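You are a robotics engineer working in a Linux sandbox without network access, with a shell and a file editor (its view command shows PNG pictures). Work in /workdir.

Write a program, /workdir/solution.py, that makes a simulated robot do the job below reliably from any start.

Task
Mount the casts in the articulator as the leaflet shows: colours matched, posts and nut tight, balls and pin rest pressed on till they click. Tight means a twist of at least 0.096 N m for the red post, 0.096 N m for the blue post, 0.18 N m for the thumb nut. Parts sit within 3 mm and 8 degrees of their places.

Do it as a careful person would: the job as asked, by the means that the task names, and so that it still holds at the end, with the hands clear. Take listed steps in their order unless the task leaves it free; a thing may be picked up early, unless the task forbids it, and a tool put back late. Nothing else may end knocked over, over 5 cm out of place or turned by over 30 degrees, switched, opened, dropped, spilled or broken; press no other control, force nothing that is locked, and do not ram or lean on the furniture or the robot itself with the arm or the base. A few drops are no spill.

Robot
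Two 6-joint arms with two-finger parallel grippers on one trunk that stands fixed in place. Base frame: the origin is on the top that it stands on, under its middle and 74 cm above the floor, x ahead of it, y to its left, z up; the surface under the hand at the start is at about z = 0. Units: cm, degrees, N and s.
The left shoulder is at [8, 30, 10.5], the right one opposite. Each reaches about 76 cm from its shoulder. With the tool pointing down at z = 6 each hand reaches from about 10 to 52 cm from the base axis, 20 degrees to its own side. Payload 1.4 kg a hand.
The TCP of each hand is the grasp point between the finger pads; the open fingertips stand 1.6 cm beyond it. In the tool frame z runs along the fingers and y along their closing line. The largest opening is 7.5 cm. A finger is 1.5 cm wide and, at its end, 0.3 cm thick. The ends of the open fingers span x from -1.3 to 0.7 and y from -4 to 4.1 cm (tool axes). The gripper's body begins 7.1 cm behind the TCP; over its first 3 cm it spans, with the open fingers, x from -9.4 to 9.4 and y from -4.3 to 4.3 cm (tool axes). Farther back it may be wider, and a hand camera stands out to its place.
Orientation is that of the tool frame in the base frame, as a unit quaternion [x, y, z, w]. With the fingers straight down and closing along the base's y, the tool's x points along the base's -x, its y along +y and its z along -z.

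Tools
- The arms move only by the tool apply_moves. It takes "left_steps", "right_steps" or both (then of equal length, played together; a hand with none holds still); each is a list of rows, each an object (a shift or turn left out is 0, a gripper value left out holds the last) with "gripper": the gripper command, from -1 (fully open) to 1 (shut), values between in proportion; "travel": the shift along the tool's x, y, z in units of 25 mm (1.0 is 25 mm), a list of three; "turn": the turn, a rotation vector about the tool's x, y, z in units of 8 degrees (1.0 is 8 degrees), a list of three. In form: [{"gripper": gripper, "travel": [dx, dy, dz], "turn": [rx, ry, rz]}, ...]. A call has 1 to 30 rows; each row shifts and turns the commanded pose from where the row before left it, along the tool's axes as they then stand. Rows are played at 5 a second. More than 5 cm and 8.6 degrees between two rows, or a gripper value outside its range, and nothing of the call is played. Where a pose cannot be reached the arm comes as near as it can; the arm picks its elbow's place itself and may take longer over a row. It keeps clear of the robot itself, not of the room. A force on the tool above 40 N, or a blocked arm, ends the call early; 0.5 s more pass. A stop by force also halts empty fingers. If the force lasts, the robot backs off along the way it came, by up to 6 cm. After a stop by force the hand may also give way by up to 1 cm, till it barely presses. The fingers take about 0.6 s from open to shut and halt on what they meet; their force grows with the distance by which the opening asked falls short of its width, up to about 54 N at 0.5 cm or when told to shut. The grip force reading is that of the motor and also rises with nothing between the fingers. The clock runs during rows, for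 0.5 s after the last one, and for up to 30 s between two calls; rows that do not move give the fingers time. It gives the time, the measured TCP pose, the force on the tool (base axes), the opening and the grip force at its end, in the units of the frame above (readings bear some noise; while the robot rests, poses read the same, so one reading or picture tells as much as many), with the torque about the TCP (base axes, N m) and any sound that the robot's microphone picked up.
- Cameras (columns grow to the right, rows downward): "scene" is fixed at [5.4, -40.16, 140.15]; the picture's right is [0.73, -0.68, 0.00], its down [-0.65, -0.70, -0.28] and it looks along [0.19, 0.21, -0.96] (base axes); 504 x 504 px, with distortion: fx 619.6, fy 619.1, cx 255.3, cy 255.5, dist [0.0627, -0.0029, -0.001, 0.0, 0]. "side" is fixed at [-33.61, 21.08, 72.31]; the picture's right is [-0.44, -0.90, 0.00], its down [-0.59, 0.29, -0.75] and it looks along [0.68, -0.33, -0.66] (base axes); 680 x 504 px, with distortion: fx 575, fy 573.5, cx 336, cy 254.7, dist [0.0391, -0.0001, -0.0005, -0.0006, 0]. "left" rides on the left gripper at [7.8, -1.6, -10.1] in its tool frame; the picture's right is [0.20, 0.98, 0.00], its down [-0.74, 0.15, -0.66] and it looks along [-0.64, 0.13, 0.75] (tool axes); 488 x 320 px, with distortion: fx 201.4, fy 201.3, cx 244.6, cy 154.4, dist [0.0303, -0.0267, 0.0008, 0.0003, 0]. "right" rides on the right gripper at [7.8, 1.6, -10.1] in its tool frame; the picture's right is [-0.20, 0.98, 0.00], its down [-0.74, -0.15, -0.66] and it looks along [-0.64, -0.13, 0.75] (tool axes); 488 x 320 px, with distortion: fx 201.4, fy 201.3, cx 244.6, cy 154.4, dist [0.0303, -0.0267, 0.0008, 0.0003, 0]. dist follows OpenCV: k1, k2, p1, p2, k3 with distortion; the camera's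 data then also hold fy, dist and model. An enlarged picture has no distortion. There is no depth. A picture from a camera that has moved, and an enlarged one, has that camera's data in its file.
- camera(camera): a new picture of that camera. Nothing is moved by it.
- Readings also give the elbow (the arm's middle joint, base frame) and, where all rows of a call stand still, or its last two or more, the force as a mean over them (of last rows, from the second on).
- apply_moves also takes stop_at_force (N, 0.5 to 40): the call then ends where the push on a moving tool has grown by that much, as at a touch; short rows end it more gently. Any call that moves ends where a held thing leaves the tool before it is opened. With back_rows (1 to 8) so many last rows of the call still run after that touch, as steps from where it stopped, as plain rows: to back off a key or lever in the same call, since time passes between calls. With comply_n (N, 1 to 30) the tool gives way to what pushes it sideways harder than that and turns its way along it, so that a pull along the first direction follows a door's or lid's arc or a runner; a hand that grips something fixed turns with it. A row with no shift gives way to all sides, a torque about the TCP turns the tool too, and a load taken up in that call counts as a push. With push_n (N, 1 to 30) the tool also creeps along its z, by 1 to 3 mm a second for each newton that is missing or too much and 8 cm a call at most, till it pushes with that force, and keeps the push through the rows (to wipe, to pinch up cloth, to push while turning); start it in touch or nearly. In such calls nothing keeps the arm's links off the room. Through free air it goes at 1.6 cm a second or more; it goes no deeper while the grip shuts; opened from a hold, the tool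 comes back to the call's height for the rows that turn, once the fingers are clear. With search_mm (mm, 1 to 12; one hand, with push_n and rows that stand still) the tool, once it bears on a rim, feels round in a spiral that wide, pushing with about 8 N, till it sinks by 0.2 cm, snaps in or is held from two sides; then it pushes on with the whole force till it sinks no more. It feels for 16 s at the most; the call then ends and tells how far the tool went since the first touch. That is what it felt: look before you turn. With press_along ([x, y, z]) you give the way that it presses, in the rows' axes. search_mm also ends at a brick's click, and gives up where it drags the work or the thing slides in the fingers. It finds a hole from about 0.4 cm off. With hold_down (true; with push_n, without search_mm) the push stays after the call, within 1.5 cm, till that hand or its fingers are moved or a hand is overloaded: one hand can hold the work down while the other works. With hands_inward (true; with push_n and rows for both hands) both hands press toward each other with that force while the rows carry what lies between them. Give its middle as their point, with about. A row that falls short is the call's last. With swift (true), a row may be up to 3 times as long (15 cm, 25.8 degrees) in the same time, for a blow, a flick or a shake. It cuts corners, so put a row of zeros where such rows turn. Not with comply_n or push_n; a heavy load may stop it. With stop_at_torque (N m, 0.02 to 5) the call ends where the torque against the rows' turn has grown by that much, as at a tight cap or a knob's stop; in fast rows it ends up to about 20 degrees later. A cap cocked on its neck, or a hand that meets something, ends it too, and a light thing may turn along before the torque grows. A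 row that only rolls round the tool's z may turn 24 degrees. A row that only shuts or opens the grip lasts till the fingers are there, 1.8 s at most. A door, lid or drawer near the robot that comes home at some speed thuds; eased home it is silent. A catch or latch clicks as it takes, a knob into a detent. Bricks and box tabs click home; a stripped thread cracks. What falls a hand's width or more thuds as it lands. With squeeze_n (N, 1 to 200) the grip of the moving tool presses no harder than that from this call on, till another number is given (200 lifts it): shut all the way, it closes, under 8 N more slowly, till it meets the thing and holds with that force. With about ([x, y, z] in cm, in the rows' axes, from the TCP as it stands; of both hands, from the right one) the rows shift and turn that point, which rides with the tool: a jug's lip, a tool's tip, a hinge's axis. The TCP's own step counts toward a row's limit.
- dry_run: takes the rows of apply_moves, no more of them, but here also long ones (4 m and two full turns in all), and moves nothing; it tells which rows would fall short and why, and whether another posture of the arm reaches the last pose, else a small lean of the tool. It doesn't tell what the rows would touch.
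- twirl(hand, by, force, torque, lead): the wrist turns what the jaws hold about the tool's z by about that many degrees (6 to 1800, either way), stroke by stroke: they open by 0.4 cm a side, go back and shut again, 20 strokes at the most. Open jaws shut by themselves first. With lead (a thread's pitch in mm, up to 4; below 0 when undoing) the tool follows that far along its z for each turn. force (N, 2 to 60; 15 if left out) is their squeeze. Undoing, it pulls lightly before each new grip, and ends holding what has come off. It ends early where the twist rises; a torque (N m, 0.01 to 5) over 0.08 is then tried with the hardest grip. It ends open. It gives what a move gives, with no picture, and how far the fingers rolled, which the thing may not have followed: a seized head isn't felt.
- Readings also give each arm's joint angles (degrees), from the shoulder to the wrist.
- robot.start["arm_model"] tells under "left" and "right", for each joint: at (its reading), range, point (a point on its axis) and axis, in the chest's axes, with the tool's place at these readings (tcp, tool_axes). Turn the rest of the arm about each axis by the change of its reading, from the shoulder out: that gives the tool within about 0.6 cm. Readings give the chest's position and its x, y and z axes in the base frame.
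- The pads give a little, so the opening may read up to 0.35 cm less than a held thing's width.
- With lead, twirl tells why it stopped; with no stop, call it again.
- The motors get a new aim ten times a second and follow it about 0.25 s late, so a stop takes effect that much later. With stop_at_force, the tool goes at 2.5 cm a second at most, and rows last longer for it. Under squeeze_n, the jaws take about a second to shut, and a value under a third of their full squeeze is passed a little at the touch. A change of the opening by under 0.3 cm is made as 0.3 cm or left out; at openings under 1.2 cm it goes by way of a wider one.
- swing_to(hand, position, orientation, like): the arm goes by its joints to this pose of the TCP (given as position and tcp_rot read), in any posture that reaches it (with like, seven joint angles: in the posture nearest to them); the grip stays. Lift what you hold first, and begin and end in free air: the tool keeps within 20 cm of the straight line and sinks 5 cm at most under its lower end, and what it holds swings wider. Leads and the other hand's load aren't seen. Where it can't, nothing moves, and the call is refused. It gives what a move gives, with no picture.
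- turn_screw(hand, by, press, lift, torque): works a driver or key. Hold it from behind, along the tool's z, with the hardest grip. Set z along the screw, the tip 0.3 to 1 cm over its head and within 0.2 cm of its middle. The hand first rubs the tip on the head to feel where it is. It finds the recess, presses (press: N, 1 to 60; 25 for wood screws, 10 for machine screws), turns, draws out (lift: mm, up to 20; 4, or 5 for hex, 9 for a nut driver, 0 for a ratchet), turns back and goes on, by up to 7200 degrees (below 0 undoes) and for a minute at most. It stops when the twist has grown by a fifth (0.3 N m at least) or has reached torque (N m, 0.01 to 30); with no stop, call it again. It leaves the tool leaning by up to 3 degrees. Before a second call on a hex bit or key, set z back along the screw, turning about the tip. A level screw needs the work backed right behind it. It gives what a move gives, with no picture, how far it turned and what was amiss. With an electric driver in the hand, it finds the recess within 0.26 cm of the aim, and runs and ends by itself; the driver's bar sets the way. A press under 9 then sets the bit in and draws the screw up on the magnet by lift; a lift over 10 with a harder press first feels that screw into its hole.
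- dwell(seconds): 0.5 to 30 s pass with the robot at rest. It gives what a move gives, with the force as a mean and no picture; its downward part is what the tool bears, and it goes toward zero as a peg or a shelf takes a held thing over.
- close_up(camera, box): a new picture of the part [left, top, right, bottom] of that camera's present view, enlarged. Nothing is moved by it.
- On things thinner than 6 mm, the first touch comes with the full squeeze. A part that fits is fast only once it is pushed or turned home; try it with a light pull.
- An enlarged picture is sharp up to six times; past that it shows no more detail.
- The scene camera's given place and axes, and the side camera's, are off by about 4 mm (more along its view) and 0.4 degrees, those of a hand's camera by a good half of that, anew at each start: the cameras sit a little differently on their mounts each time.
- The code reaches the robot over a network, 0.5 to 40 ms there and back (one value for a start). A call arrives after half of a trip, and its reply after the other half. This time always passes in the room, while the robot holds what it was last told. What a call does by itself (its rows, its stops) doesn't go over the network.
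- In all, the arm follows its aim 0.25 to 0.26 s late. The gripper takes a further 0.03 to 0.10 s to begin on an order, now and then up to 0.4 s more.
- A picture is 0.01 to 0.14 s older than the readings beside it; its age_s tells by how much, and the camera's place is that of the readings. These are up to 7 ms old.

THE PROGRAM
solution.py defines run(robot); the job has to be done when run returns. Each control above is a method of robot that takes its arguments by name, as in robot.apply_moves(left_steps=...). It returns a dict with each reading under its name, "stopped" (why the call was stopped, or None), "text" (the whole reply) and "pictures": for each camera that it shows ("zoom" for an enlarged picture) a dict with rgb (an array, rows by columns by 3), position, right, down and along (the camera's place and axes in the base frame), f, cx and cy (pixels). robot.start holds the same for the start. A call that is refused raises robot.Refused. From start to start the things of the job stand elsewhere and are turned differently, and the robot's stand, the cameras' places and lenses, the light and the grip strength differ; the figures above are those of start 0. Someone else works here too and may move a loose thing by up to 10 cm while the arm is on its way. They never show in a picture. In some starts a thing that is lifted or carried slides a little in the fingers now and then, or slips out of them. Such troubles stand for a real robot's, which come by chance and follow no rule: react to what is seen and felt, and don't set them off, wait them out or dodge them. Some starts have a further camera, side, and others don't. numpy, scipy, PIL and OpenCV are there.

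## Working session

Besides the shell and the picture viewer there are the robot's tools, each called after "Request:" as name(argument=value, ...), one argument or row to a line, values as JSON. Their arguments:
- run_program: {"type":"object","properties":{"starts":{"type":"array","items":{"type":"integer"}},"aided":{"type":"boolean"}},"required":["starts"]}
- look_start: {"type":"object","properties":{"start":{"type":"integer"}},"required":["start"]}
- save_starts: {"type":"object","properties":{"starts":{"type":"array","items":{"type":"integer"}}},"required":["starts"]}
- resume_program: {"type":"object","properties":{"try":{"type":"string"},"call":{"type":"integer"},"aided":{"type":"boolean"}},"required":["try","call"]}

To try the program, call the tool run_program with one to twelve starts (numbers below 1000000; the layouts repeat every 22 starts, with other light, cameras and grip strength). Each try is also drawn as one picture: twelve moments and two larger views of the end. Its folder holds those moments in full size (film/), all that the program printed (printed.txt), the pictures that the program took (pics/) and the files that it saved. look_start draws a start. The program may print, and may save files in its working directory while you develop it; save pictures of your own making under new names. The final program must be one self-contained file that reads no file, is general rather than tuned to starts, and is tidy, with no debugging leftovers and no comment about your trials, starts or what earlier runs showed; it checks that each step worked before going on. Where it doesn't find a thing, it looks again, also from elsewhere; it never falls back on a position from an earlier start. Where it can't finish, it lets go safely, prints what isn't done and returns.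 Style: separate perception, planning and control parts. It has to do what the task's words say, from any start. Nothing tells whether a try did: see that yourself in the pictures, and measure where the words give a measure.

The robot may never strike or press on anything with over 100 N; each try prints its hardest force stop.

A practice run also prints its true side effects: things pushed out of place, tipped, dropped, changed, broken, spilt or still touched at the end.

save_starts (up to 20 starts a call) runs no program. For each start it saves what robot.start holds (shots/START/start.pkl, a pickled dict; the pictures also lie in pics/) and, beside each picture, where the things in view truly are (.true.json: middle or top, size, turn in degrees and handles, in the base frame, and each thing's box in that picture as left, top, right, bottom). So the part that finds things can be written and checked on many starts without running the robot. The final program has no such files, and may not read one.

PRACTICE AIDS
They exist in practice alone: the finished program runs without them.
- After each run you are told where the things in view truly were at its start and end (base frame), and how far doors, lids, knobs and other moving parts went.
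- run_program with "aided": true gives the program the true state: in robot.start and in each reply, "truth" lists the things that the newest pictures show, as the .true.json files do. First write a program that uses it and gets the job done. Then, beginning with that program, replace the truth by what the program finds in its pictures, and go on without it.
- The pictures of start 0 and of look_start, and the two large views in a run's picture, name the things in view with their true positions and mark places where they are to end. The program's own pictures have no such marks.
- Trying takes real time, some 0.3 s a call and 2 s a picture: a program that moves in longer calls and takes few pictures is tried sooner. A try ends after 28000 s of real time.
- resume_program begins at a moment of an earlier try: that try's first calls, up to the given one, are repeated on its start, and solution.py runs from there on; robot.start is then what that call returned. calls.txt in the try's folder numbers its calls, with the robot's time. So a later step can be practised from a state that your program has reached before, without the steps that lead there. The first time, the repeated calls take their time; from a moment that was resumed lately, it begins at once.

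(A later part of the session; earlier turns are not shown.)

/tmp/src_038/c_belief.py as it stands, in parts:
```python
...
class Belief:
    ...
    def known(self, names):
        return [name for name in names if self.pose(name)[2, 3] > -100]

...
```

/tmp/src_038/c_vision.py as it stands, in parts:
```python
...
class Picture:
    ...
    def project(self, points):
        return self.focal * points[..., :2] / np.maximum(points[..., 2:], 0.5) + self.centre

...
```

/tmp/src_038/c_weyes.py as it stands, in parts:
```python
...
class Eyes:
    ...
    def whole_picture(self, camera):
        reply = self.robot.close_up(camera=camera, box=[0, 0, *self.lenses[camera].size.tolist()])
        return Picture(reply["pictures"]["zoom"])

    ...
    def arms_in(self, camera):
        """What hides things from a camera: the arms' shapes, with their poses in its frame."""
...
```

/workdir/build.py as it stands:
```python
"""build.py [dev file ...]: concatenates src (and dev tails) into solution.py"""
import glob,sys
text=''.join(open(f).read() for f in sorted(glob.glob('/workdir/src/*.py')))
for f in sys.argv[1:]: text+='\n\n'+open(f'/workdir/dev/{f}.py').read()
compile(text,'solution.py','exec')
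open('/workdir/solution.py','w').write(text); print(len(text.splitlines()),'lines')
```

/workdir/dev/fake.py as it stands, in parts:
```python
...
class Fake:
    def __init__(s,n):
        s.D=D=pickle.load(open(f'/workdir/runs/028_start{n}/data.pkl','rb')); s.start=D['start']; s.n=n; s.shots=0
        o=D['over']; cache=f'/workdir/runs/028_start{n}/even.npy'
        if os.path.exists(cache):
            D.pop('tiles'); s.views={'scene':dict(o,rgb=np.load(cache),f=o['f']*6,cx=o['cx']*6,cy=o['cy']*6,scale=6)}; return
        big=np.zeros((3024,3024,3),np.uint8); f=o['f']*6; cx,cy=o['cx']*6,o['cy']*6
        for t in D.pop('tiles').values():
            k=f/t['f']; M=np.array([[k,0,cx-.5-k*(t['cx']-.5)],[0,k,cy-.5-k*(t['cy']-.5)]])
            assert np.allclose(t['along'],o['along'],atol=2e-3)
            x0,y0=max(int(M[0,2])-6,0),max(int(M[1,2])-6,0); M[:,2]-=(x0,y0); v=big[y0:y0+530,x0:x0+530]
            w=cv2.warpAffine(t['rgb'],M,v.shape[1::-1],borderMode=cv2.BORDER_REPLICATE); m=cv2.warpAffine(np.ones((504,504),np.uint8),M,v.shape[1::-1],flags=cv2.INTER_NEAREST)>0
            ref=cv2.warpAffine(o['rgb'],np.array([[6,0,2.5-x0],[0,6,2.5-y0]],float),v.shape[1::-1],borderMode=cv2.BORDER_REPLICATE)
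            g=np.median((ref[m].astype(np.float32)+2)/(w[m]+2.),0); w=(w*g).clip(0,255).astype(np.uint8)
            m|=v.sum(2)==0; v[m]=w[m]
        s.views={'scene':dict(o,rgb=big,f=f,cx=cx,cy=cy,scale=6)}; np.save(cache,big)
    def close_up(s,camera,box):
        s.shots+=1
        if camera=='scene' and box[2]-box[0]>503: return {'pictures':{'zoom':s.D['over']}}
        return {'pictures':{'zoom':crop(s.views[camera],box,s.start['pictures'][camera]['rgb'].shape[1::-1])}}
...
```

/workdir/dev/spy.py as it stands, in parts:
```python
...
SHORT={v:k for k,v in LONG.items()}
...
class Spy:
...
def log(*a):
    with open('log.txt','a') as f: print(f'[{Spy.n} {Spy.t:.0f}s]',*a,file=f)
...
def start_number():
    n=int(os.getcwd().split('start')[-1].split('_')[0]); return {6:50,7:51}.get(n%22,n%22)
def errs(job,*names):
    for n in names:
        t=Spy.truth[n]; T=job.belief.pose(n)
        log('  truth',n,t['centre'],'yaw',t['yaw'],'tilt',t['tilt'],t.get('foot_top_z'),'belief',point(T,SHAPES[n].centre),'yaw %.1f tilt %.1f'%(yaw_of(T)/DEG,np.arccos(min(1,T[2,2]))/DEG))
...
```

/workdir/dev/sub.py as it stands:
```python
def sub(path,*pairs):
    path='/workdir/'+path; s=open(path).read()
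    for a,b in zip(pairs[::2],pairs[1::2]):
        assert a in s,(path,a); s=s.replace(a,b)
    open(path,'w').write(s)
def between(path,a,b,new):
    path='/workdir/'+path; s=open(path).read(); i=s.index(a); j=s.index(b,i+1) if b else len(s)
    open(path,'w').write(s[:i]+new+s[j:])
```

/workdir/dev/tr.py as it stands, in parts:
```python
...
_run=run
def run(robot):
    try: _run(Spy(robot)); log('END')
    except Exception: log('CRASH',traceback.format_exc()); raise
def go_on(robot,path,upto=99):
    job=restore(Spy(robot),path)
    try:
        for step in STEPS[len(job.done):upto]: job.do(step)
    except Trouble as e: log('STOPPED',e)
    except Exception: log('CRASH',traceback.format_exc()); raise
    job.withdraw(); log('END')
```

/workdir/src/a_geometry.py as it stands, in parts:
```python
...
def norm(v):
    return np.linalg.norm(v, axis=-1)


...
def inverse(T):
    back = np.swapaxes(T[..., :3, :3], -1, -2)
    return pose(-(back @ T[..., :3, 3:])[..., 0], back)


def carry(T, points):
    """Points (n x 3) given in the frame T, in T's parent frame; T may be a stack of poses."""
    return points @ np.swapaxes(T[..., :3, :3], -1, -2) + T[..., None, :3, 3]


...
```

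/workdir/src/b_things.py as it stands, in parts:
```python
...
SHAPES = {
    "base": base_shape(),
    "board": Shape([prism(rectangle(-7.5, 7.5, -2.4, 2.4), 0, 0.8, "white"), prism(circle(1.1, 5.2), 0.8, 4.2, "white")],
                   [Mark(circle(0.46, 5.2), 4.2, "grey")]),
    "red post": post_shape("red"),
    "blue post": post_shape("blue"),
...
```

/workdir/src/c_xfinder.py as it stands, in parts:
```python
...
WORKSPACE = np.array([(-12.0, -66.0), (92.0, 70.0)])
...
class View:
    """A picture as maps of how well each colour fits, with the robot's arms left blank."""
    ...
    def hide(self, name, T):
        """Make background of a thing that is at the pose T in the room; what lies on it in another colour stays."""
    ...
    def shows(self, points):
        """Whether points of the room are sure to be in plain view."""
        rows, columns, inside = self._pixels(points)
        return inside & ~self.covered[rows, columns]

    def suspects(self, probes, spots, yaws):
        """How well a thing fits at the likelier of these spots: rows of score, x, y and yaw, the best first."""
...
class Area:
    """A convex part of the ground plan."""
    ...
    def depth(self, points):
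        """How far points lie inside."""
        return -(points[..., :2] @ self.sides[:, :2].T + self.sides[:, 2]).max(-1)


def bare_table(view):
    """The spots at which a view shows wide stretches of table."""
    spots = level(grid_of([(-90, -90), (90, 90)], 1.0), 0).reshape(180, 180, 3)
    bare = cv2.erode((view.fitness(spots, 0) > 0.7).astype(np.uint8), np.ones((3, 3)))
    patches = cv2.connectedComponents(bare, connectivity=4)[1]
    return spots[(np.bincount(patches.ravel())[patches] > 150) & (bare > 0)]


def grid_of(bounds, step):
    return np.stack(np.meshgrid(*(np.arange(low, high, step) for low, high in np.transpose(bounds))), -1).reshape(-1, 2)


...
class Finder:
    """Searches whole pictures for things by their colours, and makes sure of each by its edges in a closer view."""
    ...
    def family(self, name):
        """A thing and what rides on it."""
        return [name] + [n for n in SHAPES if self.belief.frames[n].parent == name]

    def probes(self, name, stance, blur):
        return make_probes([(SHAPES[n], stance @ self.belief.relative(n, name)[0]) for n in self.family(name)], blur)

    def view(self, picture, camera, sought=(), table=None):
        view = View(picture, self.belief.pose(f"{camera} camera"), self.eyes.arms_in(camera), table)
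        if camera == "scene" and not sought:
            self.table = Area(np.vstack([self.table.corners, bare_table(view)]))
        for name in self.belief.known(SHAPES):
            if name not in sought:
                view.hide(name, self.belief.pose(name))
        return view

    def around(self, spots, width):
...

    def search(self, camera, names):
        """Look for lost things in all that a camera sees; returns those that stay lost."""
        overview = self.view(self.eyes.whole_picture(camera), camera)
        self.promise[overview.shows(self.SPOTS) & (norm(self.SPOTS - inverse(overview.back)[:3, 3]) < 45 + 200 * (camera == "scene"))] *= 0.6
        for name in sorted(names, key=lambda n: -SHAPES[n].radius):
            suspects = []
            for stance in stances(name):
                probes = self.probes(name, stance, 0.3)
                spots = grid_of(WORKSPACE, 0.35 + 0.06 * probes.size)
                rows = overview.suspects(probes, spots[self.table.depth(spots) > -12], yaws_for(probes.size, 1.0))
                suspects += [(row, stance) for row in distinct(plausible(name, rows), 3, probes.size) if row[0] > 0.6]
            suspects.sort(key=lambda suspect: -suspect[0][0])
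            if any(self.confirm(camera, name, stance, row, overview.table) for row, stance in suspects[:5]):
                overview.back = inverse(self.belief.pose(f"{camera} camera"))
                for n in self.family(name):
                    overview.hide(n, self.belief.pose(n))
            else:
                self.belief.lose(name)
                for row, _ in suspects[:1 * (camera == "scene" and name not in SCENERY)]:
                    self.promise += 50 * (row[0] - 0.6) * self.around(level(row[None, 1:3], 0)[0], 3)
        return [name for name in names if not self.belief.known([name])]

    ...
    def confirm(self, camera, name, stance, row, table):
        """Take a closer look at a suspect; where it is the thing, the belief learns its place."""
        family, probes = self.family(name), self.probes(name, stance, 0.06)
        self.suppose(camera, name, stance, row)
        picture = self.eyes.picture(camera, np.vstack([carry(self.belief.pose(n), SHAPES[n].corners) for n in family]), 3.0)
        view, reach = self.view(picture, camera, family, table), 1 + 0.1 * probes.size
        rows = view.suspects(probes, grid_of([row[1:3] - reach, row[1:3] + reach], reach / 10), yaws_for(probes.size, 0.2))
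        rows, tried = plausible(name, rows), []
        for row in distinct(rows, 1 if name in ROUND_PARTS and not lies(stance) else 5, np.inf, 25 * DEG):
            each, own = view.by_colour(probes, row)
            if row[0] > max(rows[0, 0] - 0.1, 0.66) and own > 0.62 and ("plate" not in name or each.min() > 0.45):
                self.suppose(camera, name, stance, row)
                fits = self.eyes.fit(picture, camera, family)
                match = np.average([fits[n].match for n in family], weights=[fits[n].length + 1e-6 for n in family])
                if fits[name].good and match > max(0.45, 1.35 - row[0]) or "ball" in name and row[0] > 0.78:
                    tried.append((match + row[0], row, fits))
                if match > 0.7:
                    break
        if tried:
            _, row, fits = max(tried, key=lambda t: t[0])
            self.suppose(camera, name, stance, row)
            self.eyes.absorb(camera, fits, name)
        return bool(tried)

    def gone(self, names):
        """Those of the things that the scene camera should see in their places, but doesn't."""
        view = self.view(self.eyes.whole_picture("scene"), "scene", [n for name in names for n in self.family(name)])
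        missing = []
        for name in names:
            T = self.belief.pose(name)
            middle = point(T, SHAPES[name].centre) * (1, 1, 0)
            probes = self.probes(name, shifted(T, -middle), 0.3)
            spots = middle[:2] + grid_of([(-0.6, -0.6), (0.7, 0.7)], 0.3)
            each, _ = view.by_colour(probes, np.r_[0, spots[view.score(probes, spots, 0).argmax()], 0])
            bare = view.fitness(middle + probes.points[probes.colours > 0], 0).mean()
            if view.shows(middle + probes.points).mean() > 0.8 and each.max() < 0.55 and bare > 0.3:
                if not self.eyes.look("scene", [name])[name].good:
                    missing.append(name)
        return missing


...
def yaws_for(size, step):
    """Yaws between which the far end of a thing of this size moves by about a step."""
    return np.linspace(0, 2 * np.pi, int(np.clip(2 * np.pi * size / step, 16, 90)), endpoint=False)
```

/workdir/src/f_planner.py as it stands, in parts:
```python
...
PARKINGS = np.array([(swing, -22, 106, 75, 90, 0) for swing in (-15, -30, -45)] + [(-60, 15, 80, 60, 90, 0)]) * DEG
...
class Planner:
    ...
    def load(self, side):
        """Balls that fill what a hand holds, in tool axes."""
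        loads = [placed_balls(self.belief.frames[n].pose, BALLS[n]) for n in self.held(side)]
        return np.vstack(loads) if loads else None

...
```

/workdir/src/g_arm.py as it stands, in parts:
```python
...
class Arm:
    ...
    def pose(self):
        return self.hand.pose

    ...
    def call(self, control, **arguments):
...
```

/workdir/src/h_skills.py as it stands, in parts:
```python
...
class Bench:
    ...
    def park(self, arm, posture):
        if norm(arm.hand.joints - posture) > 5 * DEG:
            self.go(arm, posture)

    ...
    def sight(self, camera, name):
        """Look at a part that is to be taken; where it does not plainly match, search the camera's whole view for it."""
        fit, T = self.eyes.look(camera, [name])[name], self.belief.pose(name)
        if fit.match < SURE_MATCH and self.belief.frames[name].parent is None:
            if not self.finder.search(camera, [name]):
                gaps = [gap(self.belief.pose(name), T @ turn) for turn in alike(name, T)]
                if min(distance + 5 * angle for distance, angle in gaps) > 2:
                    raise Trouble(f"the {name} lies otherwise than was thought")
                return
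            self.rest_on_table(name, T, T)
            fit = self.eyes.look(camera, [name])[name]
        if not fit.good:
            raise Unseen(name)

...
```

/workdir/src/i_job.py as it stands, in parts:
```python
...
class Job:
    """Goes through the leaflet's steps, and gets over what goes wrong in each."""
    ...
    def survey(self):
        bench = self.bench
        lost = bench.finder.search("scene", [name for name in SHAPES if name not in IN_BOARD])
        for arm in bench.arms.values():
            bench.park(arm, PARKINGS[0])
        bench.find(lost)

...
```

```bash
cd /workdir; for s in 0 11 13 17 18 21 25 27 20; do grep -B5 -A3 "search \(left\|right\) 1 lost \['" runs/040_start$s/log.txt | grep -v "  > \|fingers" | cut -c1-200 | sed "s/^/$s /"; done | head -70; grep -n "good" src/c_vision.py
```

```text
0 [279 487s]     look r blue ball m0.82 l11 d0.15
0 [281 490s]     look r blue ball m0.57 l16 d0.72
0 [282 490s]       at truth blue ball shows 0.47 score 0.66 top [ 0.71 34.92 42.9   0.39]
0 [282 490s]       at truth blue ball shows 0.52 score 0.68 top [ 0.71 35.36 39.8   0.39]
0 [282 490s]       at truth blue ball shows 0.61 score 0.71 top [ 0.81 -4.74 24.77  5.11]
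0 [287 490s]    search right 1 lost ['blue ball']
0 [288 490s]     look r blue ball m0.57 l16 d0.63
0 [290 495s]     look r blue ball m0.66 l16 d0.44
0 [292 496s]     look r blue ball m0.75 l17 d0.34
13 [553 736s]    plan leg(left grip(tilt -40) [38.99 17.48  5.8 ] c5.1 last) -14.999999999999998
13 [553 736s] ||take left wax bite grip(tilt -40)
13 [555 741s]     look l wax bite m0.17 l30 d1.13
13 [557 744s]     look l wax bite m0.05 l37 d1.07
13 [558 744s]       at truth wax bite shows 1.00 score 0.46 top None
13 [558 744s]    search left 1 lost ['wax bite']
13 [559 744s]     look l wax bite m0.13 l30 d3.78
13 [559 744s] |||||TROUBLE in sight : the wax bite is not where it was @ ['sight']
13 [559 744s] |recover wax bite the wax bite is not where it was
13 --
13 [562 748s] ||find [wax bite]
13 [563 748s]       at truth wax bite shows 0.00 score 0.47 top None
13 [563 748s]    search scene 1 lost ['wax bite']
13 [564 748s]       at truth wax bite shows 1.00 score 0.44 top None
13 [564 748s]    search left 1 lost ['wax bite']
13 [566 754s]       at truth wax bite shows 1.00 score 0.86 top [  0.87  44.16 -23.88   3.14]
13 [567 754s]    search scene 1 lost []
13 [568 754s]    plan leg(left grip(tilt -50) [38.99 17.49  5.8 ] c5.6 last) -14.999999999999998
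17 [292 453s]     look l blue ball m0.53 l11 d0.10
17 [294 456s]     look l blue ball m0.46 l15 d0.27
17 [295 456s]       at truth blue ball shows 0.75 score 0.68 top [ 0.58 -5.8  64.14  4.32]
17 [295 456s]       at truth blue ball shows 0.76 score 0.69 top [ 0.61 -5.36 64.14  3.93]
17 [295 456s]       at truth blue ball shows 0.74 score 0.73 top [ 0.78 -3.13 54.62  5.89]
17 [299 456s]    search left 1 lost ['blue ball']
17 [300 456s]     look l blue ball m0.49 l15 d0.32
17 [302 460s]     look l blue ball m0.47 l14 d0.34
17 [308 465s]     look l blue ball m0.51 l14 d0.38
17 --
17 [616 768s]    plan leg(right grip(tilt 0) [23.  0.  0.] c2.0 relay) -14.999999999999998
17 [617 772s] ||take right upper cast grip(tilt 0)
17 [619 774s]     look r upper cast m0.32 l64 d0.59
17 [621 776s]     look r upper cast m0.30 l61 d0.18
17 [622 776s]       at truth upper cast shows 0.58 score 0.73 top [  0.43  59.4  -45.68   2.09]
17 [622 776s]    search right 1 lost ['upper cast']
17 [623 776s]     look r upper cast m0.30 l61 d0.17
17 [623 776s] |||||TROUBLE in sight : the upper cast is not where it was @ ['sight']
17 [623 776s] |recover upper cast the upper cast is not where it was
18 [321 521s]      surprise blue ball as left sees it 50
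18 [321 521s]     look l blue ball m0.54 l16 d0.43
18 [322 521s]       at truth blue ball shows 0.50 score 0.64 top None
18 [322 521s]       at truth blue ball shows 0.55 score 0.66 top None
18 [322 521s]       at truth blue ball shows 0.55 score 0.72 top None
18 [322 521s]    search left 1 lost ['blue ball']
18 [323 521s]     look l blue ball m0.33 l21 d0.30
18 [323 521s] |||||TROUBLE in sight : the blue ball is not where it was @ ['sight']
18 [323 521s] |recover blue ball the blue ball is not where it was
18 --
18 [327 530s]       at truth blue ball shows 0.00 score 0.65 top [  0.77  66.66 -14.36   2.75]
18 [332 530s]    search scene 1 lost ['blue ball']
18 [333 530s]       at truth blue ball shows 1.00 score 0.63 top [ 0.7  15.89 -5.8   0.39]
18 [333 530s]       at truth blue ball shows 1.00 score 0.73 top [ 0.71 17.66 -7.13  2.75]
18 [333 530s]       at truth blue ball shows 1.00 score 0.68 top [  0.83  90.06 -33.73   1.57]
18 [338 530s]    search left 1 lost ['blue ball']
18 [340 543s]       at truth blue ball shows 1.00 score 0.92 top [ 0.93 14.12 -9.78  3.14]
18 [340 543s]       at truth blue ball shows 1.00 score 0.94 top [ 0.89 14.12 -9.78  3.14]
18 [340 543s]       at truth blue ball shows 1.00 score 0.79 top [ 0.78 13.82 -9.52  3.93]
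25 [301 480s]     look l blue ball m0.84 l3 d0.13
25 [303 483s]     look l blue ball m0.51 l13 d0.69
25 [304 483s]       at truth blue ball shows 0.69 score 0.68 top [ 0.71 17.22  4.38  0.39]
25 [304 483s]       at truth blue ball shows 0.70 score 0.69 top [ 0.67 50.86 19.43  5.5 ]
25 [304 483s]       at truth blue ball shows 0.55 score 0.73 top [ 0.65 51.33 18.71  3.53]
139:    def good(self):
```

```bash
cd /workdir && python3 - <<'E'
import sys; sys.path.insert(0,'dev')
from sub import *
sub('src/c_xfinder.py','''    def search(self, camera, names):
        """Look for lost things in all that a camera sees; returns those that stay lost."""
        overview = self.view(self.eyes.whole_picture(camera), camera)
        self.promise[overview.shows(self.SPOTS) & (norm(self.SPOTS - inverse(overview.back)[:3, 3]) < 45 + 200 * (camera == "scene"))] *= 0.6
''','''    def search(self, camera, names, bounds=WORKSPACE):
        """Look for things in all that a camera sees of the ground within bounds; returns those that stay lost."""
        overview = self.view(self.eyes.whole_picture(camera), camera, names)
        near = norm(self.SPOTS - inverse(overview.back)[:3, 3]) < (np.inf if camera == "scene" else 45)
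        self.promise[overview.shows(self.SPOTS) & near] *= 0.6
        if camera == "scene":
            self.table = Area(np.vstack([self.table.corners, bare_table(overview.bare)]))
''','spots = grid_of(WORKSPACE, 0.35','spots = grid_of(bounds, 0.35')
E
grep -n "def known" -A8 src/c_belief.py; grep -n "def lose" -A8 src/c_belief.py; sed -n 130,145p src/c_vision.py
```

```text
106:    def known(self, names):
107-        return [name for name in names if self.pose(name)[2, 3] > -100]
108-
109-    def loosen(self, name, covariance):
110-        at = self.frames[name].at
111-        self.covariance[at, at] += covariance
112-
113-    def _fade(self, at, kept, covariance):
114-        self.covariance[at] *= kept
102:    def lose(self, name):
103-        """Forget where a thing is. Till it is found again it lies far under the floor, with all that rides on it."""
104-        self.put(name, None, pose(-1000 * Z), np.zeros((6, 6)))
105-
106-    def known(self, names):
107-        return [name for name in names if self.pose(name)[2, 3] > -100]
108-
109-    def loosen(self, name, covariance):
110-        at = self.frames[name].at
class Fit:
    """A shape's pose in the camera's frame, and what the picture alone says about a step from it."""
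    pose: np.ndarray
    information: np.ndarray
    gradient: np.ndarray
    match: float
    length: float

    @property
    def good(self):
        return self.match > 0.45 and self.length > 2


def first_guess(picture, outlines, poses, covariance, groups, scale):
    """Steps that shift each group of outlines in turn onto the picture's edges."""
    steps = np.zeros(len(covariance))
```

```bash
cd /workdir && python3 - <<'E'
import sys; sys.path.insert(0,'dev')
from sub import *
sub('src/c_xfinder.py','''        if camera == "scene":
            self.table = Area(np.vstack([self.table.corners, bare_table(overview.bare)]))
''','','''    def view(self, picture, camera, sought=(), table=None):
        view = View(picture, self.belief.pose(f"{camera} camera"), self.eyes.arms_in(camera), table)
        if camera == "scene" and not sought:
            self.table = Area(np.vstack([self.table.corners, bare_table(view)]))
        for name in self.belief.known(SHAPES):
            if name not in sought:
                view.hide(name, self.belief.pose(name))
        return view
''','''    def view(self, picture, camera, sought, table=None):
        """A view in which all things but those sought are hidden; a whole picture needs no shade of the table."""
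        view = View(picture, self.belief.pose(f"{camera} camera"), self.eyes.arms_in(camera), table)
        if camera == "scene" and table is None:
            self.table = Area(np.vstack([self.table.corners, bare_table(view)]))
        for name in self.belief.known(SHAPES):
            if not any(name in self.family(one) for one in sought):
                view.hide(name, self.belief.pose(name))
        return view
''','view, reach = self.view(picture, camera, family, table)','view, reach = self.view(picture, camera, [name], table)',
'"scene", [n for name in names for n in self.family(name)])','"scene", names)',
"rows = overview.suspects(probes, spots[self.table.depth(spots) > -12], yaws_for(probes.size, 1.0))","rows = overview.suspects(probes, spots[self.table.depth(spots) > -12], yaws_for(probes.size, 1.0))")
sub('src/h_skills.py','''search the camera's whole view for it."""''','''search around there for it."""''',
'if not self.finder.search(camera, [name]):','if not self.finder.search(camera, [name], T[:2, 3] + np.array([(-10, -10), (10, 10)])):')
s=open('dev/fake.py').read()
s=s.replace("s.D=D=pickle.load(open(f'/workdir/runs/028_start{n}/data.pkl','rb'))","d=os.path.dirname(sorted(glob.glob(f'/workdir/runs/*_start{n}/data.pkl'))[-1]); s.D=D=pickle.load(open(d+'/data.pkl','rb'))")
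s=s.replace("cache=f'/workdir/runs/028_start{n}/even.npy'","cache=d+'/even.npy'")
s=s.replace("        s.views={'scene':dict(o,rgb=big,f=f","        m=big.sum(2)==0; big[m]=cv2.resize(o['rgb'],(3024,3024))[m]\n        s.views={'scene':dict(o,rgb=big,f=f")
open('dev/fake.py','w').write(s)
open('dev/x7.py','w').write('''def run(robot):
    robot=Spy(robot); job=Job(robot); J=job.bench
    for f in __import__('glob').glob(f'/workdir/shots/{start_number()}/pics/*.true.json'):
        for t in json.load(open(f))['things']: Spy.truth.setdefault(SHORT.get(t['name'],t['name']),t)
    try: job.survey()
    except Trouble as e: print(e)
    log('FOUND',errs(J,*[n for n in J.belief.known(SHAPES) if n in Spy.truth]) if 0 else '')
    for a in J.arms.values(): J.park(a,PARKINGS[0])
    D={'start':robot.start,'parked':a.call('dwell',seconds=.5),'tiles':{}}
    D['over']=robot.close_up(camera='scene',box=[0,0,504,504])['pictures']['zoom']
    lens=J.eyes.lenses['scene']; P=Finder.SPOTS[J.finder.table.depth(Finder.SPOTS)>-6]; px=lens.project(carry(inverse(J.belief.pose('scene camera')),P))
    for i in range(6):
        for j in range(6):
            if ((px//84==(j,i)).all(1)).sum()>3: D['tiles'][i,j]=robot.close_up(camera='scene',box=[84*j,84*i,84*j+84,84*i+84])['pictures']['zoom']
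    D['truth']=dict(Spy.truth); pickle.dump(D,open('data.pkl','wb'))
''')
E
sed -n 1,12p dev/tr.py | cut -c1-220; grep -n "search" dev/tr.py | cut -c1-200; df -h /workdir | tail -1; python3 build.py spy tr trf x7
```

```text
import traceback
DEPTH=[0]
def brief(v):
    if isinstance(v,(Arm,)): return v.side
    if isinstance(v,Step): return v.name
    if isinstance(v,Grip): return 'grip(tilt %.0f%s)'%(np.arccos(-v.pose[2,2].clip(-1,1))/DEG*np.sign(v.pose[2,0]+1e-9),' skew %.0f'%(v.skew/DEG) if v.skew else '')
    if isinstance(v,Leg): return f'leg({v.side} {brief(v.grip)} {v.goal[:3,3]} c{v.cost:.1f} {"last" if v.last else "relay"})'
    if isinstance(v,(float,np.floating)): return '%.2f'%v
    if isinstance(v,(list,tuple)): return '['+', '.join(map(brief,v))+']'
    if isinstance(v,(str,int,bool,Trouble)) or v is None: return str(v)
    return '.'
def traced(cls,name,after=None,quiet=False):
51:traced(Finder,'search',lambda s,r,camera,names:log('   search',camera,len(names),'lost',r),True)
/dev/vda        252G   27G   55G  33% /
3206 lines
```

```bash
cd /workdir && sed -i "s/lambda s,r,camera,names:log('   search'/lambda s,r,camera,names,*_:log('   search'/" dev/tr.py && sed -i "s/^    log('FOUND'.*$//" dev/x7.py && python3 build.py spy tr trf x7 && python3 dev/lint.py | tail -5; cd dev; timeout 200 python3 t13.py 4 | head -1 | cut -c1-200
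```

```text
3206 lines
attr? close_up 884
attr? equations 1188
attr? Refused 2205
attr? vertices 1188
long lines 38 of 2996
4 lost [] 51s 17 shots cam [-0.01 -0.   -0.12  0.33 -0.26  0.14] OFF ['red ball 0.4,0.6,6', 'blue ball 0.5,0.4,-7'] gone []Exception ignored on flushing sys.stdout:
BrokenPipeError: [Errno 32] Broken pipe
```

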